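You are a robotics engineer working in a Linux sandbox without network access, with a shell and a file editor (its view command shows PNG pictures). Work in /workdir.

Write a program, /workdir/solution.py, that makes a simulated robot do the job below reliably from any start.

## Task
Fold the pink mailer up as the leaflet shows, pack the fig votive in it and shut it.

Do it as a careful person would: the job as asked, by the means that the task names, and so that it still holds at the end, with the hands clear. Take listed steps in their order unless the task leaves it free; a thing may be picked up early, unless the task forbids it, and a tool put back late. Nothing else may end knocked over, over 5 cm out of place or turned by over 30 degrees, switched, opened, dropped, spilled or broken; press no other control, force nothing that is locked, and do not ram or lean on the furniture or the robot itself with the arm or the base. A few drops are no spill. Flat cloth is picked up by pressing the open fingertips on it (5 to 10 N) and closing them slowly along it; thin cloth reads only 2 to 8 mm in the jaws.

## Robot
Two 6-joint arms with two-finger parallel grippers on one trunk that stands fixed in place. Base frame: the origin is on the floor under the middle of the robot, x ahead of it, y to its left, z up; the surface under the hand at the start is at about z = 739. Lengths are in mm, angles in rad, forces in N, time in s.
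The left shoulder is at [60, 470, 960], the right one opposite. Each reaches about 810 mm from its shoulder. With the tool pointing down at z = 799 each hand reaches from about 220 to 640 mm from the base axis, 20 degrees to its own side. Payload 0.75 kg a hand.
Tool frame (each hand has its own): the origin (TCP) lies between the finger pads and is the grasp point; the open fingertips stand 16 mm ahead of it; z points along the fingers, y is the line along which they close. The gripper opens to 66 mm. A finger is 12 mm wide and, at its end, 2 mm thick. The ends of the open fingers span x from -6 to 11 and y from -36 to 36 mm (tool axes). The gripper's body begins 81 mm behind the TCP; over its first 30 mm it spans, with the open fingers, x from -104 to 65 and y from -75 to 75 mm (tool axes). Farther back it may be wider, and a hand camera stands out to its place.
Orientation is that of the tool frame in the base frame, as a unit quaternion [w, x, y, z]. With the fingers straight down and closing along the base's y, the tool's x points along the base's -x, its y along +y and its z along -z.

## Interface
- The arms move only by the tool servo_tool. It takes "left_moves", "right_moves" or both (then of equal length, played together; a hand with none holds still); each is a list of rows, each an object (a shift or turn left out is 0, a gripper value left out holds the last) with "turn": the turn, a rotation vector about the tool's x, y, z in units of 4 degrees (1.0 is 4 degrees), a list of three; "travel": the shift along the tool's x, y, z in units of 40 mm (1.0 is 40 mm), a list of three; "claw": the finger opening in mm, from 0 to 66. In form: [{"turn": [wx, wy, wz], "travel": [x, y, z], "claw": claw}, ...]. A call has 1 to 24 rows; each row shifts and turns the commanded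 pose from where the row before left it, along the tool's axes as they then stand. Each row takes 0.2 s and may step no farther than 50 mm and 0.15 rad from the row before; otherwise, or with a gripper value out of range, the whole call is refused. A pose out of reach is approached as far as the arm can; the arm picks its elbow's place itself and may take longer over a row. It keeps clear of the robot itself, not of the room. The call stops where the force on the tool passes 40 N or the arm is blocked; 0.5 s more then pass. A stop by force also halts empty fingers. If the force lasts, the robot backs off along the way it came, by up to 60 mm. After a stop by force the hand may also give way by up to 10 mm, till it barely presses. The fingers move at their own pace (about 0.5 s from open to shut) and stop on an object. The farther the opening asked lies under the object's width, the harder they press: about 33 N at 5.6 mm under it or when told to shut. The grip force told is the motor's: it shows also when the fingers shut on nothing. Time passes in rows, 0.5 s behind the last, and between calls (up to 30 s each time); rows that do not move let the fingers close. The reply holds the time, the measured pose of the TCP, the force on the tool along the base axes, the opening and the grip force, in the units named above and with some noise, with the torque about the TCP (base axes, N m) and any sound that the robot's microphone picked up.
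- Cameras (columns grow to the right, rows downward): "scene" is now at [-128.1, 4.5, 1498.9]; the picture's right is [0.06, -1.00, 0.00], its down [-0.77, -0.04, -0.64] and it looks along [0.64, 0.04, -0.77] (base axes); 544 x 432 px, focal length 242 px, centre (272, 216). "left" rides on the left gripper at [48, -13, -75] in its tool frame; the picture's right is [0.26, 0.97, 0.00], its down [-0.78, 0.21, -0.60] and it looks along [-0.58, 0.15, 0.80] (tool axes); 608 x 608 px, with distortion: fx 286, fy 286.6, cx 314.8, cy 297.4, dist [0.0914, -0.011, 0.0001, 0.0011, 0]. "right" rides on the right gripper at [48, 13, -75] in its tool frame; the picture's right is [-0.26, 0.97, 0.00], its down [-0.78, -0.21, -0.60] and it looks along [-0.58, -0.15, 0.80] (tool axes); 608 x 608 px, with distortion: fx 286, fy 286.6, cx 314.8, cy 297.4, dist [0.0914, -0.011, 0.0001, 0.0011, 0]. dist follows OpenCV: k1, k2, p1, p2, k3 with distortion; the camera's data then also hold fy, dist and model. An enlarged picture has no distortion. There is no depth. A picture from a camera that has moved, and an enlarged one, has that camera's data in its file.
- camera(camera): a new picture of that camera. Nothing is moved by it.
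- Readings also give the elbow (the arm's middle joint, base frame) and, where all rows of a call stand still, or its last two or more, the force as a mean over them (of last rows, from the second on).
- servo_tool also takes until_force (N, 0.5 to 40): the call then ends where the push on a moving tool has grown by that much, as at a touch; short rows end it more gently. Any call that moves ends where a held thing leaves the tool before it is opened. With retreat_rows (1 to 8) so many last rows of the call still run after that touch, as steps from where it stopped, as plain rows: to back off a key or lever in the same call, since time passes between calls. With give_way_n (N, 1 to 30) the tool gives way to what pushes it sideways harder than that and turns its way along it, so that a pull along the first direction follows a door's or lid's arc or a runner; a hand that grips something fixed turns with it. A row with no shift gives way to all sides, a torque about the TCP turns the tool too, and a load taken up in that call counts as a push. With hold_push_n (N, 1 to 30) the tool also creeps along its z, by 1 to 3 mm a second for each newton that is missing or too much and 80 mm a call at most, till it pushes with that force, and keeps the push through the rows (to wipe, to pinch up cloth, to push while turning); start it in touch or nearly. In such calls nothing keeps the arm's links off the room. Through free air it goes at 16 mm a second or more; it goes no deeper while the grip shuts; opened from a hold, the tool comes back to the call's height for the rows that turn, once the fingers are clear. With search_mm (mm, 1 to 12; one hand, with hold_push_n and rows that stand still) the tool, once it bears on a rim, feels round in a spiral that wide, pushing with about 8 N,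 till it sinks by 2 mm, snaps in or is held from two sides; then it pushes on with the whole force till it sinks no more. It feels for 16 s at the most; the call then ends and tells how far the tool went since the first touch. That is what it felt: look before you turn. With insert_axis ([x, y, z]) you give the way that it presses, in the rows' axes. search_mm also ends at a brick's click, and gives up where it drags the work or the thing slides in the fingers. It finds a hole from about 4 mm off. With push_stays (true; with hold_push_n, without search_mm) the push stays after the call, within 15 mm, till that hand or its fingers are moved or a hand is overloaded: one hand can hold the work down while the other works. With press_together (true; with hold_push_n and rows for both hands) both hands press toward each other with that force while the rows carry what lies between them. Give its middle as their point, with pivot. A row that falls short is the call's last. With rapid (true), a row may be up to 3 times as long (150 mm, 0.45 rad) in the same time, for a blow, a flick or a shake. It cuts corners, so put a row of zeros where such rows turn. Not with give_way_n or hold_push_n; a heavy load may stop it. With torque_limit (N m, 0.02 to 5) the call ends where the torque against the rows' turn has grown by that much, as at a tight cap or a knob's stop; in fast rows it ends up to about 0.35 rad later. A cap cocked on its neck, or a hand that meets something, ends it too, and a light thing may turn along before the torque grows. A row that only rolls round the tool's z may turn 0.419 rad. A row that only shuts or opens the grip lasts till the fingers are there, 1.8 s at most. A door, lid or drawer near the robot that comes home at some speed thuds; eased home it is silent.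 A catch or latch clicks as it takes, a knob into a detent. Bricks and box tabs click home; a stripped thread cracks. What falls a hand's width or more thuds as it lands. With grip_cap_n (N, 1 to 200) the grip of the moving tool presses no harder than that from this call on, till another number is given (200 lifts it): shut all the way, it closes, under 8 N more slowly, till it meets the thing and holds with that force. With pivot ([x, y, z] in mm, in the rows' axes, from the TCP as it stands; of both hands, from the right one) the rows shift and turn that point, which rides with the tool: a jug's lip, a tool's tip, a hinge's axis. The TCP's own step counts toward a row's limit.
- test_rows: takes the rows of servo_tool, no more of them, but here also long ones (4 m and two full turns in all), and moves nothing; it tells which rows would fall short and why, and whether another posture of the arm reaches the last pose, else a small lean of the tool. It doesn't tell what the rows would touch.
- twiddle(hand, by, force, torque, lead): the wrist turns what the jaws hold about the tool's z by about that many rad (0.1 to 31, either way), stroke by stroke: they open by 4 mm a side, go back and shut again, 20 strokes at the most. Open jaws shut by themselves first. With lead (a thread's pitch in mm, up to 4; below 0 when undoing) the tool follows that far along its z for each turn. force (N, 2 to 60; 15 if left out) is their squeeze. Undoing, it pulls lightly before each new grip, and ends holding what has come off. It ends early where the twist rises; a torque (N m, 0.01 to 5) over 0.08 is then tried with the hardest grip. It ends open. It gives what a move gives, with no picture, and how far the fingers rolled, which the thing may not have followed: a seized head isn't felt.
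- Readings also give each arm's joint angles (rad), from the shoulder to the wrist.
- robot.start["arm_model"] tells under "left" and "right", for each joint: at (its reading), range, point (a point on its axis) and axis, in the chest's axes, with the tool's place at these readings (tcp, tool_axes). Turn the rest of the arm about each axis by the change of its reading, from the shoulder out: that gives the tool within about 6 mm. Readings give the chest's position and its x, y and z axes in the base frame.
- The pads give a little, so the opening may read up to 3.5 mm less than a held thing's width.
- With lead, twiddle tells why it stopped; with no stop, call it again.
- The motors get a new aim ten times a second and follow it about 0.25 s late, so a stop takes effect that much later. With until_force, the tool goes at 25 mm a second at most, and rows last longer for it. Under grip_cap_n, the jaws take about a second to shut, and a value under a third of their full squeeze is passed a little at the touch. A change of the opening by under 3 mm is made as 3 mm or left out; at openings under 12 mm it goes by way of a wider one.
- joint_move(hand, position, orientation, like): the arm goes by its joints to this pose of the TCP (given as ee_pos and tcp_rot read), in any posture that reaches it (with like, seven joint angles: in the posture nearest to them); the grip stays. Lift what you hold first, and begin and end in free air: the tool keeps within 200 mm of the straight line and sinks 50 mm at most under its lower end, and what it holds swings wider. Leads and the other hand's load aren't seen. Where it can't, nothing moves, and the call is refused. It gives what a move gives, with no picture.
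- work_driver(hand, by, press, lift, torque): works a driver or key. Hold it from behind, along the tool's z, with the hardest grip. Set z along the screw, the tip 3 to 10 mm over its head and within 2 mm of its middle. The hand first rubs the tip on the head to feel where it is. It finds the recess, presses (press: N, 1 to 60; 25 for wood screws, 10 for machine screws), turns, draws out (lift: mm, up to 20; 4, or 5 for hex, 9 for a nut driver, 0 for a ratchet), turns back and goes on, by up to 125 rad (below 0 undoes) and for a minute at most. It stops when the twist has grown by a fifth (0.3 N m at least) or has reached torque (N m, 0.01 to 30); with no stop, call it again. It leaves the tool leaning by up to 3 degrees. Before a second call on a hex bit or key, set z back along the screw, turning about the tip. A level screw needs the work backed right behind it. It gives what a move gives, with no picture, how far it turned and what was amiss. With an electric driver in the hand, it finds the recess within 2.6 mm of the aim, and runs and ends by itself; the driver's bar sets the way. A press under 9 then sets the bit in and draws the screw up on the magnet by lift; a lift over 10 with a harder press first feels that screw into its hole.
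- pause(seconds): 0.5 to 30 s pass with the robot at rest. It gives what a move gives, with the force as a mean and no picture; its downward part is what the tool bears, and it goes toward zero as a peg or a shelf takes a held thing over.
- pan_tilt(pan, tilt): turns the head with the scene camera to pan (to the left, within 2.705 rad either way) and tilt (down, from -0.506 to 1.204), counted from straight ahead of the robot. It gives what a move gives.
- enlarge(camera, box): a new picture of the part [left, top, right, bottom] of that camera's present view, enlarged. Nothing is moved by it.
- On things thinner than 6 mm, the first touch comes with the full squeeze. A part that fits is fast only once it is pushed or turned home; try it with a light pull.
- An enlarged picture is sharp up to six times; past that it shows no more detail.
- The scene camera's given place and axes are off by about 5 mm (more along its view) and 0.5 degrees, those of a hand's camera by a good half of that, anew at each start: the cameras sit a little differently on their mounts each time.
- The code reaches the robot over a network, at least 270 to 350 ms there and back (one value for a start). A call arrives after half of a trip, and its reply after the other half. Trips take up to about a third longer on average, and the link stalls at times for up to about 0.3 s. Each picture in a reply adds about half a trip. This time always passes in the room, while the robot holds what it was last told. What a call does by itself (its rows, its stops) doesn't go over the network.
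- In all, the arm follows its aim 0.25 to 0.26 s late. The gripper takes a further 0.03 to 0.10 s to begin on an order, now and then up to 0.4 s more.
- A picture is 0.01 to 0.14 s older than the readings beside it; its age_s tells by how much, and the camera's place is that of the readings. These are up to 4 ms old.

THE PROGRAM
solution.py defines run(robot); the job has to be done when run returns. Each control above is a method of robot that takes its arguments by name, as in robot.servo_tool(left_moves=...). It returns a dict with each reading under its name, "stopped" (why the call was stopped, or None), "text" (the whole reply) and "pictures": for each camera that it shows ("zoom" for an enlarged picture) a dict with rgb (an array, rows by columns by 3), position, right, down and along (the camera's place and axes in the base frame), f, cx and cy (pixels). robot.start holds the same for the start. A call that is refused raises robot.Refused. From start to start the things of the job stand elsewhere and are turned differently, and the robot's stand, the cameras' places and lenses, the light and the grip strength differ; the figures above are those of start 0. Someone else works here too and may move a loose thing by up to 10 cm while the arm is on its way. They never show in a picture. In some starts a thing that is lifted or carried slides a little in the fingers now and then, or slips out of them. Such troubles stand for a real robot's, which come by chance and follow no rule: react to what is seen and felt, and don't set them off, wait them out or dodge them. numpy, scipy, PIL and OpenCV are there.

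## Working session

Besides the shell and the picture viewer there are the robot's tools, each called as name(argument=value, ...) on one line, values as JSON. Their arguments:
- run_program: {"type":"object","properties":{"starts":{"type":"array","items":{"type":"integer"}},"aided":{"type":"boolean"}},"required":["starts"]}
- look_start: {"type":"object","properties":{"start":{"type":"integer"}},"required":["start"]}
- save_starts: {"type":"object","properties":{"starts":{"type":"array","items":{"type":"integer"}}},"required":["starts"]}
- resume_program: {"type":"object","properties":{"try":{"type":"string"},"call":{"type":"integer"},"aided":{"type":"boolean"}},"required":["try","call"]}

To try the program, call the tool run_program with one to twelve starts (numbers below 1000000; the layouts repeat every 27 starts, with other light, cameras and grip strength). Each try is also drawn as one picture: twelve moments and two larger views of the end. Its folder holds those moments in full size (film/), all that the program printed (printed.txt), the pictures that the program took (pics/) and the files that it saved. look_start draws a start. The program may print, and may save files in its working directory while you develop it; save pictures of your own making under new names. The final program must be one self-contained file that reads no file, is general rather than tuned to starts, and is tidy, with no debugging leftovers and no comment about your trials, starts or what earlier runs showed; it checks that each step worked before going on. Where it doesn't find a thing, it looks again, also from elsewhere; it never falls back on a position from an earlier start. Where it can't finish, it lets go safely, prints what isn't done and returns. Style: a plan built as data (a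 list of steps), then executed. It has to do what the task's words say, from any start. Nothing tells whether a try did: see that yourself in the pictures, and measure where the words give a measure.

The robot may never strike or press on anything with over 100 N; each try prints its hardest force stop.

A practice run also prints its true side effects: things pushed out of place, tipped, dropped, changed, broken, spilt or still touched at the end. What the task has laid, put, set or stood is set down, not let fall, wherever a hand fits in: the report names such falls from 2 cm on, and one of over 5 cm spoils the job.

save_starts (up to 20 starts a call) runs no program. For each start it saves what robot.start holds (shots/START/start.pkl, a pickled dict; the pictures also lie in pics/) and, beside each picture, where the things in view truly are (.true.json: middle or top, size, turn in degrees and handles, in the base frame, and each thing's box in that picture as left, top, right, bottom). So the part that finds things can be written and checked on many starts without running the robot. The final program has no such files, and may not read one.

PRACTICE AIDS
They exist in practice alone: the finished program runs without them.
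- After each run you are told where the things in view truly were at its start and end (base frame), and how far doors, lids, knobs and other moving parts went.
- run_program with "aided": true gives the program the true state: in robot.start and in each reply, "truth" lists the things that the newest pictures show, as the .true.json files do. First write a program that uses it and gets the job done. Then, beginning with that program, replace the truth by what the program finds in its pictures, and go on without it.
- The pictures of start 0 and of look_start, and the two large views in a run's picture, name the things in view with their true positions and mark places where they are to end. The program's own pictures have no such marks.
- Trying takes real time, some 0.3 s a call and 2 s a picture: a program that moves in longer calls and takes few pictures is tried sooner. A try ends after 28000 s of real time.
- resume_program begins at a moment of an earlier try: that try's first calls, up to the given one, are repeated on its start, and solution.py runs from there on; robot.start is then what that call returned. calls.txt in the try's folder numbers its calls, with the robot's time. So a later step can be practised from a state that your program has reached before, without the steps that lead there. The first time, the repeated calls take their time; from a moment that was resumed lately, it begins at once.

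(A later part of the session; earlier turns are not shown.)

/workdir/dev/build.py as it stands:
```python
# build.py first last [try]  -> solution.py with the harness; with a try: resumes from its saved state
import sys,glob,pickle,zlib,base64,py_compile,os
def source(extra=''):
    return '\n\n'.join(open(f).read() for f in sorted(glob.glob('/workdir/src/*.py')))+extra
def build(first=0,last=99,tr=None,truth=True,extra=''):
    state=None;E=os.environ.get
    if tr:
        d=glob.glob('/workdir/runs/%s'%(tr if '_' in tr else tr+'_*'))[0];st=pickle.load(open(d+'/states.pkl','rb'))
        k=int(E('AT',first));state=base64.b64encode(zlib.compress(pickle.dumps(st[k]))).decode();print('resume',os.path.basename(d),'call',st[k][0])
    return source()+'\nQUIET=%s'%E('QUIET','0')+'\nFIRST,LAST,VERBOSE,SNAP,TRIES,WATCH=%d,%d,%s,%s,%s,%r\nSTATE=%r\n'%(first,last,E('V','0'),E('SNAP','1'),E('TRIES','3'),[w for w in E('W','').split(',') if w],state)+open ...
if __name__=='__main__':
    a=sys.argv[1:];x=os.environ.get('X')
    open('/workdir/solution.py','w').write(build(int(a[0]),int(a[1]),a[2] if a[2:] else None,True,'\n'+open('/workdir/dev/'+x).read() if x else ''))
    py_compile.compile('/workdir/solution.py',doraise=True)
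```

```bash
cd /workdir; cat src/e_steps.py src/f_sides.py
```

```text
# ---------------------------------------------------------------- front and back wall

FRONT_CREASE, BACK_CREASE, LID_CREASE = (PANELS[name].point for name in ('front wall', 'back wall', 'lid'))


def on_front_wall(u, height, angle=90, lean=0, camera=U):
    """The pose that pinches the front wall from above, leaning by `lean` to the right."""
    point = FRONT_CREASE + [u, 0, height]
    return turn(-U, angle - 90, FRONT_CREASE) @ turn(V, lean, point) @ hand_at(point, -Z, camera)


def astride(u, tilt, gap, height=3.5):
    """The pose with the inner fingertip on the floor at the front crease, and the hand rolled inward about it."""
    pivot = np.array([u, 3 - WALL_V, height])
    return turn(-U, tilt, pivot) @ hand_at(pivot, -Z, U, [0, -gap / 2, 0])


def pinning(u, tilt, gap, claw, press):
    return Aim(astride(u, tilt, gap), claw, -press * Z, -gap / 2 * V)


def hook_front_wall(job, u):
    """One fingertip pins the floor while the other hooks the wall's edge and the hand rolls inward.

    A wall that lies flat offers little edge to hook, so it is lifted only a short way."""
    hand, rest = job.hand('left'), job.angles['front wall']
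    gap = np.interp(rest, [5, 25], [57, 52])
    most, press, squeeze = (24, 20, 10) if rest < 6 else (48, 16, 7)
    hand.move(Aim(astride(u, -2, 66, 4.5)), pinning(u, -2, 66, 66, press), step=3)
    hand.jaws(0, rows=6, grip_cap_n=squeeze)
    hand.move(*[pinning(u, tilt, gap + 3, 0, press) for tilt in (-1.6, -1.2, -0.5)], rest=0)
    for tilt in range(12, most + 1, 12):
        hand.move(*[pinning(u, part, gap, 0, press) for part in span(tilt - 12, tilt, 6)], bend=1.5, rest=0)
        say(job, f'stroked {tilt}')
        if hand.arm.gap < 35:
            break
    else:
        job.rig.wait(6)
        hand.move(pinning(u, 0.75 * tilt, gap, 0, 12), rest=0)
    hand.move(pinning(u, 0.75 * tilt, 66, 66, 7), step=3)
    hand.move(*[pinning(u, part, 66, 66, 4) for part in span(0.6 * tilt, 0, 6)], bend=4, rest=0)
    hand.glide(Aim(astride(u, -2, 66, 10)), step=3)


def lift_front_wall(job):
    """Hooks the wall up until it rests well above the table, then wedges it upright between the fingers."""
    hand = job.hand('left')
    u = hand.easiest([40, 25, -25, -40], lambda u: [pose(-30 * V) @ on_front_wall(u, 0), on_front_wall(u, 0, 140)])
    hand.reach(astride(u, -2, 66, 10), 66, then=[astride(u, 50, 57)], within=1)
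    for strokes_left in reversed(range(7)):
        if job.angles['front wall'] > 36:
            break
        if not strokes_left:
            raise Failed('the front wall does not stay up')
        hook_front_wall(job, u)
        job.box, job.angles = job.confirm_place('front wall', within=15)
        say(job, 'rests %.0f' % job.angles['front wall'])
        hand = job.hand('left')
        hand.glide(Aim(astride(u, -2, 66, 10)), within=1)
    hand.move(Aim(astride(u, -2, 66, 4.5)), pinning(u, -2, 66, 66, 13), step=3)
    for gap in (44, 36, 28, 20, 12, 4):
        hand.move(pinning(u, 2, gap, gap - 3 if gap > 5 else 0, 13), step=2, grip_cap_n=20 if gap > 30 else 200)
    say(job, 'wedged')
    hand.move(*[pinning(u, tilt, 4, 0, 5) for tilt in [*span(5, 42, 8), *span(34, 0, 8)]], bend=4)
    hand.move(pinning(u, 0, 40, 40, 5), step=4)
    hand.leave()
    job.park('left')


def set_front_wall(job, bend=143, seconds=50):
    """Holds the wall over-bent until it stays upright."""
    hand, start = job.hand('left'), job.angles['front wall']
    u = hand.easiest([40, 25, -25, -40], lambda u: [on_front_wall(u, 20, angle) for angle in (start, 90, bend)])

    def bent(angle):
        return Aim(on_front_wall(u, 20, angle), 0, -6 * Z, NONE, -U * crease_moment(angle) * min(1, (angle - start) / 40))

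    hand.reach(on_front_wall(u, 20, start), 30, then=[bent(bend).pose])
    hand.pinch()
    hand.move(*[bent(angle) for angle in span(start, bend, 8)], bend=4)
    say(job, 'bent')
    job.rig.wait(seconds)
    hand.move(*[Aim(on_front_wall(u, 20, angle)) for angle in span(bend - 10, 90, 10)], bend=5)
    hand.jaws(30)
    hand.leave()
    job.park('left')


def heeled(part):
    """The blank with its right side lifted, by this part of the full way."""
    return pose(4 * part * Z) @ turn(-V, 27 * part, -137 * U)


def hold_to_heel(job, name):
    """Takes the front wall, lifts the blank's right side by it while the lid lies flat, and turns the lid to the right hand."""
    job.let_go()
    holder, heel = job.hand(name, 'right'), job.angles['back wall'] < 15
    goal = job.place_ahead(355, -106, U, 30, lowest=53)

    def way(grip):
        up = [heeled(part) @ grip for part in span(0, 1, 0.25)] if heel else [grip, pose(4 * Z) @ grip]
        return up + [between(np.eye(4), inv(job.box) @ goal, part) @ up[-1] for part in span(0.1, 1, 0.15)]

    grips = [on_front_wall(u, 18, 87, lean, -U) for u, lean in [(-22, 5), (-22, 10), (-32, 9)]]
    job.grip = holder.easiest(grips, lambda grip: way(grip) + [inv(job.box) @ goal @ grip])
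    holder.reach(job.grip, 30, then=way(job.grip))
    holder.pinch()
    holder.glide(*map(Aim, way(job.grip)), step=8, bend=3, within=2)
    job.box = goal
    say(job, 'heeled', snap=1)
    holder.confirm_pinch()


def set_down(holder):
    holder = holder.job.hand(holder.name, 'right')
    holder.move(Aim(holder.job.grip, 0), step=8, bend=3)
    holder.release()


def raise_back_wall(job, bend=144, lid_back=55, seconds=50):
    """The right hand takes the lid and carries it forward, which bends the back wall up and the lid back."""
    holder, hand, start = job.hand('left', 'right'), job.hand('right'), job.angles['back wall']

    def carrying(in_jaws, wall, lid, heel=0):
        floor = heeled(heel) @ turn(U, -2 * heel, FRONT_CREASE)
        T = floor @ job.place('lid', back_wall=wall, lid=lid) @ in_jaws
        hinge = moved(floor @ job.place('back wall', back_wall=wall), LID_CREASE)
        along, across = np.array([[0, cos(wall), sin(wall)], [0, -sin(wall), cos(wall)]]) @ floor[:3, :3].T
        sideways = (crease_moment(wall) - crease_moment(lid)) / 0.059 * min(1, (wall - way[0][0]) / 15)
        force = sideways * across - np.interp(wall, [0, 20, 90, 140], [0, 3, 3, 1]) * along
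        return Aim(T, 0, force, moved(inv(T), hinge), crease_moment(lid) * U)

    way = [(0, 0, 1), (15, 10, 0.95), (30, 10, 0.6), (45, 8, 0.25), (60, 5, 0), (75, 0, 0), (90, 0, 0)]
    way += [(wall, -lid_back * (wall - 90) / (bend - 90), 0) for wall in span(100, bend, 12)]
    if start >= 15:
        way = [(start, job.angles['lid'], 0)] + [(wall, min(lid, job.angles['lid']), 0) for wall, lid, _ in way if wall > start + 8]
    grips = [hand_at([47, 190, CARD / 2], [-1, swerve, -0.09], -V) for swerve in (0, 0.1, 0.2)]
    in_jaws = hand.easiest(grips, lambda grip: [carrying(grip, *angles).pose for angles in way])
    aims = [carrying(in_jaws, *angles) for angles in way]
    hand.reach(aims[0].pose, 60, back=115, then=[aim.pose for aim in aims], within=3)
    say(job, 'there', snap=1)
    hand.pinch()
    for aim, (wall, lid, heel) in zip(aims[1:], way[1:]):
        hold = heeled(heel) @ turn(U, np.interp(wall, [90, 125], [0, 16]), FRONT_CREASE) @ job.grip
        together((hand, [aim]), (holder, [Aim(hold, 0, -0.7 * aim.force[1] * V - 3 * Z * (heel == 0))]), step=8, bend=4)
    say(job, 'bent', snap=1)
    job.rig.wait(seconds)
    rest = [Aim(job.place('lid', back_wall=wall, lid=lid) @ in_jaws) for wall, lid in [(115, -0.8 * lid_back), (90, -0.55 * lid_back)]]
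    together((hand, rest), (holder, [Aim(turn(U, out, FRONT_CREASE) @ job.grip) for out in (14, -5)]), step=8, bend=4)
    hand.jaws(50)
    say(job, 'free')
    hand.leave(110)
    job.park('right')
# ---------------------------------------------------------------- ears and side walls

# A fingertip's way from behind an ear until the ear is over-bent: its place, the hand's lean, nod, roll and opening.
EAR_WAYS = {
    'front': [(116, -84, 27, 25, 0, 0, 0), (125, -68, 28, 25, 0, 0, 0), (122, -46, 29, 25, 0, 0, 0),
              (109, -30, 29, 22, -3, 0, 0), (90, -22, 30, 18, -7, 0, 0), (73, -24, 30, 15, -10, 0, 0),
              (63, -30, 29, 15, -10, 0, 0), (55, -38, 29, 15, -10, 0, 0)],
    'back': [(119, 86, 26, 30, 0, 30, 50), (125, 65, 28, 30, 0, 30, 50), (120, 45, 30, 30, 0, 30, 50),
             (108, 31, 31, 21, 6, 30, 40), (94, 25, 32, 12, 12, 30, 24), (73, 26, 32, 5, 17, 30, 14),
             (61, 35, 31, 5, 20, 30, 14), (53, 46, 30, 5, 20, 30, 14)],
}


def fingertip(u, v, z, lean, nod, roll, gap):
    """One fingertip at a point; the hand leans to the right, nods toward the front, and is rolled."""
    point = np.array([u, v, z], float)
    return Aim(turn(U, nod, point) @ turn(V, lean, point) @ turn(Z, roll, point) @ hand_at(point, -Z, -U, [0, gap / 2, 0]), gap)


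def beside(point, tilt, finger=0, nod=0):
    """The pose that closes across the side wall, tilted outward, with the point `finger` mm out from between the tips."""
    along = [-sin(tilt) * cos(nod), sin(nod), -cos(tilt) * cos(nod)]
    return hand_at(np.array(point, float), along, -V, [0, -finger, 0])


SIDE_CREASE = PANELS['right outer wall'].point
SIDE_GRIP = beside([EAR_U, 31, 29], 3, nod=22)


def choose_work_place(job):
    """Squarely before the robot, as near as the hands can work, and drawn forward from what stands behind the blank."""
    for x in range(350, 390, 5):
        job.work_place = job.place_ahead(x, -90, V, -55)
        if all(Hand(job, name, job.work_place).margin([on_front_wall(45, 30, 84, 25, -U)]) > 0.22 for name in SIGN):
            break


def hold_and_place(job, name, first, grip, layers=1):
    """Pinches the mailer at `first`, sets it at the work place if it stands elsewhere, and bears down on it at `grip`."""
    holder, goal = job.hand(name), job.work_place
    shift = inv(holder.frame) @ goal @ inv(job.box) @ holder.frame
    away = any(np.greater(apart(job.box, goal), (10, 0.06)))
    way = [pose(4 * Z) @ between(np.eye(4), shift, part) @ grip for part in (0, 0.33, 0.67, 1)] * away
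    holder.reach(first, 26, back=70, then=way)
    holder.pinch(layers)
    if away:
        holder.glide(*map(Aim, way), Aim(shift @ grip), step=8, bend=3)
        job.box = goal
    job.hand(name).move(Aim(grip, 0, -6 * Z))
    say(job, 'holds')
    holder.confirm_pinch(layers)
    job.look()


def hold_front(job, name):
    """A hand pinches the front wall on its own side."""
    job.let_go()
    lean = 16 if job.angles[f'{name} outer wall'] > 20 else 25
    hold_and_place(job, name, *[on_front_wall(45, 30, angle, lean, -U) for angle in (job.angles['front wall'], 88)])


def hold_side(job, name):
    """A hand pinches the locked side wall on its own side."""
    job.let_go()
    hold_and_place(job, name, SIDE_GRIP, SIDE_GRIP, layers=3)


def hold_ear(job, name):
    """A hand pinches the back ear on its own side and presses it to the floor, which draws the back wall upright."""
    job.take_hold(Hold(hold_front, OTHER[name], Hand.release))
    holder, start = job.hand(name), job.angles['back wall']

    def grip(wall):
        return turn(U, wall - 90, BACK_CREASE) @ SIDE_GRIP

    holder.reach(grip(start), 34, back=60, then=[grip(93)])
    holder.pinch(grip_cap_n=20)
    holder.move(*[Aim(grip(wall), 0, -3 * Z) for wall in span(start, 91, 5)], bend=3, rest=0)
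    holder.move(Aim(grip(92), 0, -6 * Z), rest=3, grip_cap_n=200)
    say(job, 'down')
    eased = turn(U, -4, BACK_CREASE) @ holder.tip()
    holder.move(Aim(eased, 0, -4 * Z, moved(inv(eased), BACK_CREASE + EAR_U * U)), bend=2)
    job.angles['back wall'] = 88
    say(job, 'holds')
    job.let_go()


def fold_ear(job, side, wall, seconds=3):
    """A fingertip pushes the ear round until it lies nearly flat on its wall; it springs back to a right angle."""
    hand = job.hand(side)
    aims = [fingertip(*place) for place in EAR_WAYS[wall]]
    hand.reach(aims[0].pose, aims[0].claw, back=70, then=[aim.pose for aim in aims], within=3)
    hand.move(*aims[1:], step=8, bend=4)
    job.rig.wait(seconds)
    say(job, 'held')
    hand.move(*aims[-2:2:-1], step=6, bend=4)
    hand.leave(70)
    job.park(side)


def raise_outer_wall(job, side, v=-25):
    """The holder heels the blank so that a finger gets under the side flap, which the finger then lifts."""
    holder, hand = job.hand(OTHER[side]), job.hand(side)
    grip = holder.aimed()

    def lifting(angle):
        point = SIDE_CREASE + [104 * cos(angle) + 2 * sin(angle), v, 104 * sin(angle) + 4 * cos(angle)]
        return beside(point, np.interp(angle, [0, 90], [60, 25]), 33)

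    arc = [lifting(angle) for angle in span(0, 96, 8)]
    holder.move(Aim(turn(V, 6, SIDE_CREASE) @ grip), step=4, bend=2)
    hand.reach(pose(36 * U + 2 * Z) @ arc[0], 66, back=50, then=arc)
    hand.glide(Aim(arc[0]), step=8)
    say(job, 'under')
    together((hand, [Aim(arc[2])]), (holder, [Aim(grip, 0, -6 * Z)]), step=4, bend=2)
    hand.move(*map(Aim, arc[3:]), step=10, bend=4)
    say(job, 'up')
    hand.move(*map(Aim, arc[-2:3:-1]), step=10, bend=4)
    hand.glide(Aim(pose(45 * U) @ arc[4]))
    job.park(side)


# The inner fingertip's way that folds the inner wall over and down: its u and z, the hand's tilt, nod and opening.
INNER_WALL_WAY = [(178, 42, 45, 0, 30), (160, 68, 42, 0, 36), (135, 88, 38, 0, 44), (108, 99, 34, 0, 52),
                  (86, 102, 30, 0, 60), (66, 96, 30, 0, 60), (51, 82, 30, 2, 60), (45, 63, 28, 5, 58),
                  (46, 45, 20, 8, 50), (51, 30, 12, 11, 42), (56, 17, 5, 13, 35), (61, 12, 0, 14, 29)]


def lock_inner_wall(job, side, v=-8):
    """One finger folds the inner wall over the ears while the other backs the outer wall; a squeeze clicks it home."""
    hand, clicks = job.hand(side), job.rig.clicks

    def squeezing(z, tilt=0, press=0):
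        return Aim(beside([89.5, v, z], tilt, 4.5, 14), 0, -press * Z)

    aims = [Aim(beside([u, v, z], tilt, -gap / 2, nod), gap) for u, z, tilt, nod, gap in INNER_WALL_WAY]
    hand.reach(pose(20 * U) @ aims[0].pose, aims[0].claw, back=40, then=[aim.pose for aim in aims], within=3)
    hand.move(*aims, step=8, bend=4)
    say(job, 'over')
    for _ in range(4):
        hand.move(squeezing(12), step=3, rest=4, grip_cap_n=200)
        say(job, 'squeezed')
        if hand.arm.gap > 11:
            hand.move(squeezing(12, 10), squeezing(12), bend=2)
            say(job, 'rocked')
        hand.jaws(0, grip_cap_n=7)
        hand.move(squeezing(7, press=8), step=1.5, rest=2)
        say(job, 'slid')
        if job.rig.clicks > clicks:
            break
        hand.move(Aim(beside([90.5, v, 14], 0, 10, 14), 20), step=3)
    else:
        raise Failed(f'the {side} inner wall did not click')
    hand.move(Aim(squeezing(10).pose, 26), step=3, rest=2)
    hand.leave(80)
    job.park(side)
    locked = {f'{side} outer wall': 90, f'{side} wall top': 82, f'{side} inner wall': 97,
              f'{side} front ear': 90, f'{side} back ear': 90}
    job.angles.update(locked)
    job.fixed.update(locked)
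```

```bash
cd /workdir; cat src/g_votive.py src/h_lid.py
```

```text
# ---------------------------------------------------------------- the votive

VOTIVE_RADIUS, VOTIVE_HEIGHT, LABEL_RADIUS = 26, 35, 21.8
FIG, OTHER_SCENTS = 276, (2, 115)                       # the hues of the labels on the lids
# Balls (middle and radius) that cover the open right hand, in the tip's frame.
HAND_BALLS = np.array([(0, s * y, z, r) for s in (-1, 1) for y, z, r in
                       [(36, -5, 8), (41, -25, 14), (47, -50, 21), (55, -75, 26), (58, -106, 28), (20, -106, 28)]]
                      + [(54, 13, -102, 31), (-50, 0, -131, 32), (-92, 0, -131, 32), (0, 0, -140, 45), (0, 0, -190, 45)])


def find_label(view, hue, z):
    """The middle and the radius of the round, lettered label of this hue, taken to lie level at height z; or None."""
    hues, saturation, value = cv2.cvtColor(view.rgb / 255, cv2.COLOR_RGB2HSV).transpose(2, 0, 1)
    tinted = (abs((hues - hue + 180) % 360 - 180) < 24) & (saturation > 0.3 + 0.25 * (hue < 20)) & (value > 0.15)
    found = []
    for outline in cv2.findContours(np.uint8(tinted), cv2.RETR_EXTERNAL, cv2.CHAIN_APPROX_NONE)[0]:
        hull = cv2.convexHull(outline)
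        if cv2.contourArea(hull) > 100:
            points = np.float32(view.on_level(hull[:, 0], z)[:, :2])
            middle, radius = cv2.minEnclosingCircle(points)
            roundness = cv2.contourArea(points) / (np.pi * radius ** 2)
            inside = cv2.fillConvexPoly(np.zeros(tinted.shape, np.uint8), hull, 1) > 0
            if 0.75 < radius / LABEL_RADIUS < 1.35 and roundness > 0.7 and 0.02 < 1 - tinted[inside].mean() < 0.45:
                found.append((roundness, np.array([*middle, z]), radius))
    return max(found, key=lambda entry: entry[0])[1:] if found else None


def views_round(job):
    """Pictures of the table round the mailer: from the head, from each parked hand, and from the head again."""
    yield job.close_up([job.box[:3, 3]], 330)
    yield from map(job.hand_view, ('right', 'left'))
    yield job.close_up([job.box[:3, 3]], 550)


def find_votives(job):
    """The feet of the fig votive, and of the other ones that are seen with it."""
    for view in views_round(job):
        labels = [find_label(view, hue, job.box[2, 3] + VOTIVE_HEIGHT + 6) for hue in (FIG, *OTHER_SCENTS)]
        if labels[0]:
            return [label[0] - VOTIVE_HEIGHT * Z for label in labels if label]
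    raise Failed('the fig votive is not in sight')


def sight_votive(job, near):
    """The fig votive's foot as the right hand's camera sees it; the label's size tells how far off it is."""
    view = job.hand_view('right')
    label = find_label(view, FIG, near[2] + VOTIVE_HEIGHT)
    if not label:
        raise Moved('the fig votive is no longer before the hand')
    eye = view.camera[:3, 3]
    say(job, f'label {label[0].round(1)} {label[1]:.1f}', votive=eye + (label[0] - eye) * LABEL_RADIUS / label[1] - VOTIVE_HEIGHT * Z)
    return eye + (label[0] - eye) * LABEL_RADIUS / label[1] - VOTIVE_HEIGHT * Z


def on_votive(foot, bearing, lean):
    """The pose that takes a votive by its sides, with the hand leaning toward the bearing."""
    out = np.array([cos(bearing), sin(bearing), 0])
    return hand_at(foot + 25 * Z, -sin(lean) * out - cos(lean) * Z, out, [0, 0, -10])


def votive_grasp(job, foot, others):
    """The bearing and lean with which the right hand reaches the votive, most upright and clear of what stands near."""
    arm = job.rig.arms['right']
    toward = arm.links.points[1] - foot
    rim = np.array([(VOTIVE_RADIUS * cos(a), VOTIVE_RADIUS * sin(a), VOTIVE_HEIGHT) for a in range(0, 360, 15)])
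    near = np.vstack([moved(job.box, job.outlines()), *[other + rim for other in others]])

    def merit(grasp):
        T = on_votive(foot, *grasp)
        way = [backed(T, 90), backed(T, 45), T, pose(40 * Z) @ backed(T, 20)]
        gap = min((norm(moved(T, HAND_BALLS[:, :3])[:, None] - near, axis=2).T - HAND_BALLS[:, 3]).min() for T in way)
        return min(gap, 14) - 0.4 * grasp[1] + 100 * min(arm.route(way)[0], 0.16)

    bearing = np.degrees(np.arctan2(toward[1], toward[0]))
    return max([(bearing + swerve, lean) for swerve in (0, -15, 15, 30, 45) for lean in range(24, 56, 4)], key=merit)


def take_votive(job, foot, others):
    """Closes in on the votive under the hand's camera and grips it; gives the hand's lean."""
    hand, (bearing, lean) = Hand(job, 'right', np.eye(4)), votive_grasp(job, foot, others)
    T = on_votive(foot, bearing, lean)
    hand.approach(T, 66, 90, then=[pose(40 * Z) @ backed(T, 20)])
    for back, allowed in ((40, 30), (0, 8)):
        seen = sight_votive(job, foot)
        if norm(seen - foot) > allowed:
            raise Moved('the fig votive has been moved')
        foot, T = seen, on_votive(seen, bearing, lean)
        hand.glide(Aim(backed(T, back)), step=12, within=1.5)
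    say(job, f'there {bearing:.0f} {lean}')
    hand.jaws(0, rows=6, grip_cap_n=25)
    return lean


def holds_votive(hand):
    return 2 * VOTIVE_RADIUS - 9 < hand.arm.gap < 2 * VOTIVE_RADIUS + 3


def carry_votive(hand, *poses, **pace):
    for T in poses:
        if not holds_votive(hand):
            raise Failed('the fig votive is not in the hand')
        hand.glide(Aim(T, 0), **pace)


def stand_votive(hand, T):
    carry_votive(hand, pose(6 * Z) @ T, step=6, within=1.5)
    hand.move(Aim(T, 0, -3 * Z), step=1.5, rest=2)
    say(hand.job, 'down', snap=1)
    hand.move(Aim(T, 66), rest=3)


def put_votive(job, lean):
    """Lifts the votive, carries it round the lid and over the wall, and sets it on the floor of the box.

    If that fails while the votive is still in the hand, it is stood back where it was taken."""
    hand, taken = job.hand('right'), job.hand('right').aimed()
    start, tip = pose(40 * Z) @ backed(taken, 20), max(lean - 36, 0)

    def way(choice):
        foot = np.array([choice[0], 10, CARD])
        T = on_votive(foot + VOTIVE_RADIUS * sin(tip) * Z, choice[1], lean)
        T = turn(T[:3, 1], -tip, foot) @ T
        above = pose(85 * Z - 18 * V) @ T
        u, v, z = start[:3, 3]
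        corners = [(max(u, 215), v - 30, z + 25), (215, min(v, 120), 100), (170, -5, 105), above[:3, 3]]
        carried = [pose(corner, between(start, above, part)[:3, :3]) for corner, part in zip(corners, (0.1, 0.35, 0.7, 1))]
        return carried + [pose(35 * Z - 6 * V) @ T, T]

    *route, above, inside, down = way(hand.easiest([(u, bearing) for u in (0, 12, 24) for bearing in (-90, -80, -70)], way))
    route = [pose(15 * Z) @ taken, start, *route]
    try:
        carry_votive(hand, *route, step=14, bend=4)
        job.confirm_place()
        route += [above, inside]
        carry_votive(hand, above, inside, step=10, bend=4, within=2)
        stand_votive(hand, down)
    except Failed:
        hand.arm.slacken()
        reached = np.argmin([apart(T, hand.tip())[0] for T in route])
        carry_votive(hand, *route[reached::-1], step=14, bend=4)
        stand_votive(hand, taken)
        raise
    hand.glide(Aim(inside), Aim(above), step=10)
    job.park('right')


def pack_votive(job):
    def packed(foot):
        return all(abs(moved(inv(job.box), foot)[:2]) < (65, 40))

    foot, *others = find_votives(job)
    say(job, 'found', votive=foot)
    if not packed(foot):
        put_votive(job, take_votive(job, foot, others))
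        job.look()
        if not packed(find_votives(job)[0]):
            raise Failed('the fig votive is not in the box')
# ---------------------------------------------------------------- the lid

TUCK_CREASE = PANELS['tuck flap'].point
TUCK_BEND, TUCK_REST, TUCKED = 130, 62, 118            # the flap's angle when creased, at rest, and as it goes in
ON_TUCK = hand_at([50, TUCK_V + 30, CARD / 2], [-cos(20), -sin(20), 0], V)
# A fingertip's way from behind a wing until it is over-bent: its u and z on the flat lid, the hand's lean and nod.
WING_WAY = [(114, -18, 45, 0), (114, 2, 45, 2), (107, 22, 48, 10), (93, 36, 52, 17), (77, 40, 56, 22),
            (60, 35, 60, 26), (48, 24, 62, 28), (43, 14, 62, 28)]


def hold_tuck(job, name):
    """A hand pinches the tuck flap from its own side."""
    job.let_go()
    hand, grip = job.hand(name), job.place('tuck flap') @ ON_TUCK
    later = [(-18, TUCK_REST), (-18, TUCK_BEND)] if name == 'left' else [(45, TUCK_REST)]
    hand.reach(grip @ pose(3 * V), 26, back=60, within=2,
               then=[job.place('tuck flap', lid=lid, tuck_flap=tuck) @ ON_TUCK for lid, tuck in later])
    hand.move(Aim(grip, 0), rest=3, grip_cap_n=200)
    say(job, 'holds')
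    hand.confirm_pinch()


def leave_tuck(hand):
    """Opens, and goes off over the flap's free edge and to the side."""
    clear = hand.tip() @ pose(5 * V)
    hand.move(Aim(clear, 30), rest=3)
    hand.glide(Aim(clear @ pose([25, 0, -12])), Aim(clear @ pose([35, 0, -70])), step=10)


def bend_tuck(job, lid, tuck):
    """The holder brings the lid and the tuck flap to these angles, and bears down a little while the lid is upright."""
    hand = job.hand(job.hold.hand)
    grip = inv(job.place('tuck flap')) @ hand.tip()

    def bearing(lid, tuck):
        T = job.place('tuck flap', lid=lid, tuck_flap=tuck) @ grip
        crease = moved(inv(T) @ job.place('lid', lid=lid), TUCK_CREASE + 50 * U)
        return Aim(T, 0, -np.interp(lid, [0, 30], [3, 0]) * Z, crease)

    first = np.array([job.angles['lid'], job.angles['tuck flap']])
    steps = [first + ([lid, tuck] - first) * part for part in span(0, 1, 8 / max(*abs([lid, tuck] - first), 1))[1:]]
    hand.move(*[bearing(*angles) for angles in steps], step=8, bend=4)
    job.angles.update({'lid': lid, 'tuck flap': tuck})
    say(job, 'bent')
    hand.confirm_pinch()


def crease_tuck(job, seconds=8):
    """The holder rolls the tuck flap well past a right angle."""
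    bend_tuck(job, -18, TUCK_BEND)
    job.rig.wait(seconds)
    bend_tuck(job, -18, TUCK_REST - 3)


def fold_wing(job, side, seconds=4):
    """A fingertip pushes the wing round until it lies nearly flat on the lid, which the other hand holds."""
    hand, lid = job.hand(side), job.place('lid')

    def pushing(u, z, lean, nod):
        along = [-sin(lean) * cos(nod), -cos(lean) * cos(nod), -sin(nod)]
        return Aim(lid @ hand_at([u, LID_V + 62, z], along, -V), 0)

    aims = [pushing(*place) for place in WING_WAY]
    hand.reach(aims[0].pose, 0, back=60, then=[aim.pose for aim in aims], within=3)
    hand.move(*aims[1:], step=8, bend=4)
    say(job, 'pushed')
    job.rig.wait(seconds)
    hand.move(*aims[-2:2:-1], step=6, bend=4)
    hand.leave(60)
    job.park(side)


def draw_lid(job):
    """Bends the lid forward until its wings are in the box; it springs back to about upright."""
    bend_tuck(job, 15, TUCK_REST)
    job.look()
    bend_tuck(job, 46, TUCK_REST)
    job.rig.wait(3)
    job.look()
    bend_tuck(job, 16, TUCK_REST)
    job.let_go()


def on_corner(job, lid, tuck, gap=None, roll=0, u=28, leg=28, steep=26):
    """One fingertip on the lid and the other on the tuck flap, astride their crease; `roll` lifts the second one off."""
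    on_lid = TUCK_CREASE + [u, -leg, -CARD / 2]
    across = moved(turn(U, tuck, TUCK_CREASE), TUCK_CREASE + [u, leg, -CARD / 2]) - on_lid
    out, gap = np.cross(unit(across), U), gap or norm(across)
    T = pose(unit(across) * gap / 2) @ hand_at(on_lid, -cos(steep) * U - sin(steep) * out, out, [-4.8, 0, 0])
    return Aim(job.place('lid', lid=lid) @ turn(U, -roll, on_lid) @ T, gap)


def pressing(job, lid):
    """Only the fingertip on the lid is left on the card."""
    return on_corner(job, lid, TUCKED, 56, lid - 21)._replace(force=-3 * Z * (lid > 85))


def tuck_in(job, hand):
    """Squeezes the tuck flap inward and carries the lid down until the flap is behind the front wall."""
    lid, first = job.angles['lid'], job.angles['tuck flap']
    wide = on_corner(job, lid - 4, first - 8, 62)
    hand.reach(wide.pose, wide.claw, back=100, then=[on_corner(job, angle, TUCKED).pose for angle in (lid, 45, 68)], within=2)
    say(job, 'astride')
    hand.move(*[on_corner(job, lid + 3, angle) for angle in span(first - 8, TUCKED, 8)], step=4, bend=3)
    say(job, 'squeezed', snap=1)
    hand.move(*[on_corner(job, angle, TUCKED) for angle in span(lid, 69, 6)[1:]], step=6, bend=3)
    say(job, 'in', snap=1)
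    hand.move(on_corner(job, 69, TUCKED, 44, 22), pressing(job, 69), step=4, bend=4)
    say(job, 'off')


def shut_lid(job, seconds=70):
    """The left hand tucks the lid in, and holds it down until its crease has lost most of its spring."""
    hand = job.hand('left')
    if job.angles['lid'] < 69:
        tuck_in(job, hand)
    else:
        hand.reach(pose(15 * Z) @ pressing(job, 69).pose, 56, back=60, then=[pressing(job, 93).pose])
    for lid in (76, 83, 90, 93):
        hand.move(pressing(job, lid), step=3, bend=3)
    say(job, 'home', snap=1)
    job.rig.wait(seconds)
    for up, pace in ((18, 1), (80, 10)):
        hand.glide(Aim(pose(up * Z) @ hand.aimed()), step=pace)
    job.park('left')
    job.angles['tuck flap'] = 89
```

```bash
cd /workdir; cat dev/harness.py; cat dev/dry2.py
```

```text
# ================================================================ development harness
import time, pickle, io, base64, zlib, traceback, sys, builtins
TRACE = []


def print(*a):
    line = ' '.join(map(str, a)); TRACE.append(line)
    if not QUIET or line.startswith(('TROUBLE', 'FAILED', 'SUM')):
        builtins.print(([''] + [t for t in TRACE if t.startswith('==')])[-1][:6] * QUIET + line[:170 if QUIET else 9999])


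class Rec:
    def __init__(s, robot):
        s.r = robot; s.log = []; s.last = dict(robot.start); s.Refused = robot.Refused; s.start = robot.start; s.n = 0; s.told = {}
        s.log.append(('start', {}, s.slim(robot.start)))
    def slim(s, r):
        d = dict(r)
        d['pictures'] = {k: {**{a: b for a, b in p.items() if a != 'rgb'}, 'png': cv2.imencode('.png', p['rgb'][:, :, ::-1])[1]} for k, p in r.get('pictures', {}).items()}
        return d
    def __getattr__(s, n):
        def f(**k):
            try: r = getattr(s.r, n)(**k)
            except s.Refused as e: print('   [refused %s: %s]' % (n, e)); raise
            s.n += 1; s.log.append((n, k, s.slim(r))); s.last.update(r)
            if r['stopped']: print('   [%d stop: %s]' % (s.n, r['stopped'][11:75]))
            if r.get('heard') and not DRY: print('   [%d heard %s]' % (s.n, r['heard']))
            for m in re.findall(r'(\w+) hand out of reach[^(]*\(([^\n]*)', r['text']): print('   [%d %s short: %s]' % (s.n, m[0], m[1][-60:]))
            return r
        return f


def freeze(job):
    class P(pickle.Pickler):
        def persistent_id(s, o):
            if isinstance(o, Rec): return 'robot'
            if isinstance(o, np.ndarray) and o.size > 100000: return ('blank', o.shape)
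            if isinstance(o, type) and globals().get(o.__name__) is o and o.__module__ == Job.__module__: return o.__name__
            if type(o) is type(freeze) and o.__module__ == Job.__module__: return o.__qualname__
    b = io.BytesIO(); P(b, 4).dump(job); return b.getvalue()


def thaw(data, rec):
    class Q(pickle.Unpickler):
        def persistent_load(s, n): return rec if n == 'robot' else np.zeros(n[1], np.float32) if isinstance(n, tuple) else eval(n, globals())
    return Q(io.BytesIO(data)).load()


SHORT = {'left': 'L', 'right': 'R', 'front': 'f', 'back': 'b', 'outer': 'o', 'inner': 'i', 'wall': '', 'ear': 'e', 'top': 't', 'lid': 'lid', 'wing': 'w', 'tuck': 'tuck', 'flap': ''}


def true_state(truth):
    T = {t['name']: t for t in truth or []}
    if 'pink mailer' not in T: return None, {}
    ang = {n[12:]: t['now'] for n, t in T.items() if n.startswith('pink mailer ') and 'now' in t}
    m = T['pink mailer']; B = pose([m['centre'][0], m['centre'][1], 741.], spun(Z * np.radians(m['yaw'])))
    return B, ang


def true_box(job):
    B, ang = true_state(job.rig.robot.last.get('truth'))
    return (None if B is None else getattr(job, 'to_mine', np.eye(4)) @ B), ang


def short(n): return ''.join(SHORT[w] for w in n.split())


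def say(job, msg, snap=0, seen=None, votive=None, trouble=0):
    r = job.rig.robot
    if DRY:
        if trouble: print(r.r.step, msg)
        return
    if trouble:
        print(msg, [f'{f.name}:{f.lineno}' for f in traceback.extract_tb(sys.exc_info()[2])][1:-1]); snap = job.box is not None
    if snap and SNAP: job.close_up([moved(job.box, [0, 20, 50])], 170)
    if job.box is None: return
    B, ang = true_box(job); s = ''
    f = lambda x: ','.join('%d' % round(c) for c in x)
    if seen is not None:
        if B is None:
            print(msg, 'at', f(seen[0][:2, 3]), round(np.degrees(spin_of(seen[0][:3, :3])[2])), ' '.join('%s=%.0f' % (short(n), a) for n, a in seen[1].items() if abs(a - job.angles[n]) > 3)); return
        d = inv(B) @ seen[0]; e = [*d[:2, 3], np.degrees(spin_of(d[:3, :3])[2])]
        bad = ' '.join('%s%+.0f' % (short(n), seen[1][n] - a) for n, a in ang.items() if n in PANELS and abs(seen[1][n] - a) > 4)
        if VERBOSE or max(map(abs, e)) > 2 or bad or float(msg.split()[-1]) < .8: print(' ', msg, 'err', f(e), bad)
        return
    if votive is not None:
        t = [t for t in r.last.get('truth') or [] if t['name'] == 'fig votive']
        print(msg, f(votive), 'err ' + str((votive + 17.5 * Z - moved(job.to_mine, t[0]['centre'])).round(1)) if t else ''); return
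    if not VERBOSE and not QUIET and msg != 'end' and not trouble and not any(w in r.r.step for w in WATCH): return
    if B is not None:
        m = [t for t in r.last['truth'] if t['name'] == 'pink mailer'][0]; d = inv(job.box) @ B
        s = 'box %d,%d,%d %d/%d ' % (*d[:2, 3].round(), m['centre'][2] - 742, round(np.degrees(spin_of(d[:3, :3])[2])), m['tilt'])
    old = r.told
    for t in r.last.get('truth') or []:
        if t['name'] == 'fig votive' and norm(np.array(t['centre']) - old.get('fig', t['centre'] + Z * 9)) > 1.5:
            s += 'fig %d,%d,%d/%d ' % (*moved(inv(job.box) @ job.to_mine, t['centre']).round(), t['tilt']); old['fig'] = np.array(t['centre'])
    for n in PANELS:
        if n in ang and abs(ang[n] - old.get(n, 0)) > 1.6: s += short(n) + '=%.0f ' % ang[n]; old[n] = ang[n]
    for h, a in job.rig.arms.items():
        T = inv(job.box) @ a.tip()
        if T[2, 3] < 200 and msg != 'end':
            R = job.box[:3, :3].T; e = R @ (a.tip() - a.aim.pose)[:3, 3]; w = np.degrees(R @ spin_of(a.tip()[:3, :3] @ a.aim.pose[:3, :3].T))
            s += '|%s %s e%s r%s F%s g%.0f ' % (h[0], f(T[:3, 3]), f(e), f(w), f(R @ a.force), a.gap)
    print(' ', msg, s)


def dev_run(robot):
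    rec = Rec(robot); states = {}
    try:
        if STATE:
            rec.n, data = pickle.loads(zlib.decompress(base64.b64decode(STATE))); job = thaw(data, rec)
        else:
            job = Job(rec); job.to_mine = np.eye(4)
            if DRY:
                job.first_place = job.box = true_state(robot.start['truth'])[0]
                for h in SIGN: job.park(h)
        robot.job = job
        for i, step in list(enumerate(PLAN))[max(FIRST, 4 * DRY):LAST + 1]:
            states[i] = (rec.n, freeze(job)); robot.step = step.text
            if not DRY: print('== %d %s (%d, %.0fs)' % (i, step.text, rec.n, rec.last['t']))
            t0 = time.process_time(); carry_out(job, step, TRIES)
            B = true_state(rec.last.get('truth'))[0]
            if i in (0, 3) and B is not None:
                job.to_mine = job.box @ inv(B)
                if i == 3: print('  mine-true', (job.box - B)[:3, 3].round(1))
            if i > 4: say(job, 'end')
            if i == 4: print('  work', job.work_place[:2, 3])
            if not DRY and time.process_time() - t0 > 15: print('cpu %.0f' % (time.process_time() - t0))
            states[i + 1] = (rec.n, freeze(job))
    except Failed as e: print('FAILED', e)
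    except Exception: traceback.print_exc(file=sys.stdout)
    finally:
        if not DRY:
            ang = {}
            for n, k, r in rec.log: ang.update(true_state(r.get('truth'))[1])
            print('SUM', ' '.join('%s=%.0f' % (short(n), ang.get(n, -1)) for n in PANELS if 'ear' not in n and n != 'floor')); open('trace.txt', 'w').write('\n'.join(TRACE) + '\n')
        if not DRY: pickle.dump(rec.log, open('log.pkl', 'wb')); pickle.dump(states, open('states.pkl', 'wb'))


run = dev_run
DRY = False
# kinematic dry run with clearance checks: dry2.py first last starts...
import sys,pickle,os,json
from build import build
a=sys.argv[1:];x=os.environ.get('X')
exec(build(0,int(a[1]),None,True,'\n'+open('/workdir/dev/'+x).read() if x else ''));DRY=True
exec(open('/workdir/dev/col.py').read())
W0=None
class Dry:
    class Refused(Exception): pass
    def __init__(s,n):
        s.start=pickle.load(open(f'/workdir/shots/{n}/start.pkl','rb'));s.K={h:Linkage(s.start,h) for h in SIGN}
        s.start['truth']=[t for c in('scene','left','right') for t in json.load(open(f'/workdir/shots/{n}/pics/000_{c}.true.json'))['things']]
        s.W=true_state(s.start['truth'])[0]
        s.q={h:np.array(s.start[h+'_joint angles'])[JOINTS] for h in s.K};s.T={h:tool_pose(s.start,h) for h in s.K};s.g={h:66 for h in s.K};s.t=0;s.n=0;s.step='';s.bad={};s.job=None;s.k=0
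    def rep(s):
        r={'heard':'click','stopped':None,'text':'','pictures':{},'t':s.t};s.n+=1
        for h in s.K:
            T=s.K[h].forward(s.q[h]);x,y,z,w=Rotation.from_matrix(T[:3,:3]).as_quat()
            r.update({h+'_ee_pos':T[:3,3].tolist(),h+'_tcp_rot':[w,x,y,z],h+'_joint angles':np.insert(s.q[h],2,0).tolist(),h+'_wrist_force':[0,0,0],h+'_finger_gap':max(s.g[h],2),h+'_grasp_force':0})
        return r
    def note(s,k,d):
        b=s.bad.setdefault(s.step,{});b[k]=min(b.get(k,1e9),d)
    def servo_tool(s,**k):
        n=max(len(k.get(h+'_moves',[])) for h in s.K)
        for i in range(n):
            for h in s.K:
                if h+'_moves' not in k: continue
                row=k[h+'_moves'][i];s.T[h]=s.T[h]@pose(np.array(row['travel'])*40,spun(np.array(row['turn'])*np.radians(4)));s.g[h]=row['claw']
                q,e=s.K[h].inverse(s.T[h],s.q[h])
                if abs(q-s.q[h]).max()>0.4: s.note(h[0]+' jump',-abs(q-s.q[h]).max()*100)
                if abs(q[4])<0.2: s.note(h[0]+' singular',abs(q[4])*100)
                if e>2: s.note(h[0]+' unreachable',-e)
                m=np.minimum(q-s.K[h].range[:,0],s.K[h].range[:,1]-q)
                if m.min()<.08: s.note(h[0]+' limit%d'%m.argmin(),m.min()*100)
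                s.q[h]=q
                g=trunk_gap(s.T[h],h)
                if g<8: s.note(h[0]+' cmd trunk',g)
            S=np.outer([-130,-165,-200],Z);g=norm(moved(s.T['left'],S)[:,None]-moved(s.T['right'],S),axis=2).min()
            if g<160: s.note('wrists',g)
            s.t+=.2
        return s.rep()
    def joint_move(s,hand,position,orientation,like):
        q0,q1=s.q[hand],np.array(like)[JOINTS];arm=s.job.rig.arms[hand] if s.job else None
        if os.environ.get('Q') and s.step and names.index(s.step)>=int(a[0]): print(s.step,hand,q0.round(1),q1.round(1))
        for p in span(0,1,.05):
            q=q0+(q1-q0)*p
            if arm and s.step:
                w=arm.wanted;arm.wanted=q;check(arm,'~');arm.wanted=w
                g=trunk_gap(s.K[hand].forward(q),hand)
                if g<8: s.note(hand[0]+' swing trunk',g)
        s.q[hand]=q1;s.T[hand]=s.K[hand].forward(q1);s.t+=3;return s.rep()
    def pause(s,seconds): s.t+=seconds;return s.rep()
    def __getattr__(s,n): return lambda **k:s.rep()
def fig_of(start):
    return ([t for t in start['truth'] if t['name']=='fig votive']+[{'centre':[612,-125,768],'yaw':-37}])[0]
def scenery(W):
    pts=[(u,287+z*.35,z) for u in range(-135,291,15) for z in range(0,286,15)]
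    out={'leaflet':np.array(pts,float),'basket':np.array([(u,405,z) for u in range(-490,-209,20) for z in range(0,241,20)]+[(-210,v,z) for v in range(405,600,20) for z in range(0,241,20)],float)}
    out={k:moved(W,v) for k,v in out.items()};t=fig_of(D.start);F=pose([*t['centre'][:2],741],spun(Z*np.radians(t['yaw'])))
    out['votives']=moved(F,[(26*cos(a),26*sin(a)+k,z) for a in range(0,360,30) for k in(-85,0,85) for z in(25,44)]+[(u,v,9) for u in range(-50,51,20) for v in range(-140,141,20)])
    return out
_order=Arm.order
def order(arm,aim,q=None):
    out=_order(arm,aim,q);D.k+=1
    if D.k%2==0: check(arm)
    return out
def check(arm,sw=''):
    d=D;job=d.job
    if job is not None and d.step and names.index(d.step)>=int(a[0]):
        H={h:(b.tip(b.wanted),max(b.aim.claw,3)) for h,b in job.rig.arms.items()}
        key=np.r_[H['left'][0][:3].ravel(),H['right'][0][:3].ravel()]
        if abs(key-getattr(order,'key',0)).max()>.03:
            order.key=key
            for k,v in clear(H,job.box,job.angles,swing=sw and arm.hand):
                if 'fing' not in k or k[0]=='L' or os.environ.get('FING') or (sw and k[0]==arm.hand[0]): d.note(sw+k,v)
            for n,p in scenery(d.W).items():
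                if n=='votives' and 'votive' in d.step: p=p[(norm(p[:,:2]-fig_of(D.start)['centre'][:2],axis=1)>28)&(p[:,2]>755)]
                for k,v in hand_parts(arm.hand,H[arm.hand][1]).items():
                    g=sd(moved(H[arm.hand][0],v),p)
                    if g<20: d.note(sw+'%s %s/%s'%(arm.hand[0],k,n),g)
Arm.order=order
_init=Arm.__init__
def init(s,*k): _init(s,*k);s.lag[:]=0;s.lag_doubt[:]=0
Arm.__init__=init;Arm.learn=lambda s,b:None
PLAN=[p._replace(text='%d %s'%(i,p[0])) for i,p in enumerate(PLAN)];names=[p[0] for p in PLAN]
Job.look=lambda s,*k:None;Job.confirm_place=lambda s,*k,**w:(s.box,{**s.angles,**{p:40 for p in k}});Hand.confirm_pinch=lambda s,*k:None;holds_votive=lambda h:True
def find_votives(job):
    t=([t for t in D.start['truth'] if t['name']=='fig votive']+[{'centre':[612,-125,768],'yaw':-37}])[0];c=np.array([*t['centre'][:2],750.]);d=85*np.array([-sin(t['yaw']),cos(t['yaw']),0])
    if getattr(job,'took',0): return [job.box[:3,3]]
    return [c,c+d,c-d]
def sight_votive(job,near): job.took=1;return near
for n in [] if a[2:]==['-'] else a[2:] or [0,1,2,5,7,8]:
    D=Dry(int(n));dev_run(D);print('start',n,D.W[:2,3],D.n,'calls',round(D.t),'s')
    for st,b in D.bad.items():
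        if st and names.index(st)>=int(a[0]): print('   ',st+':','; '.join('%s %d'%kv for kv in b.items()))
```

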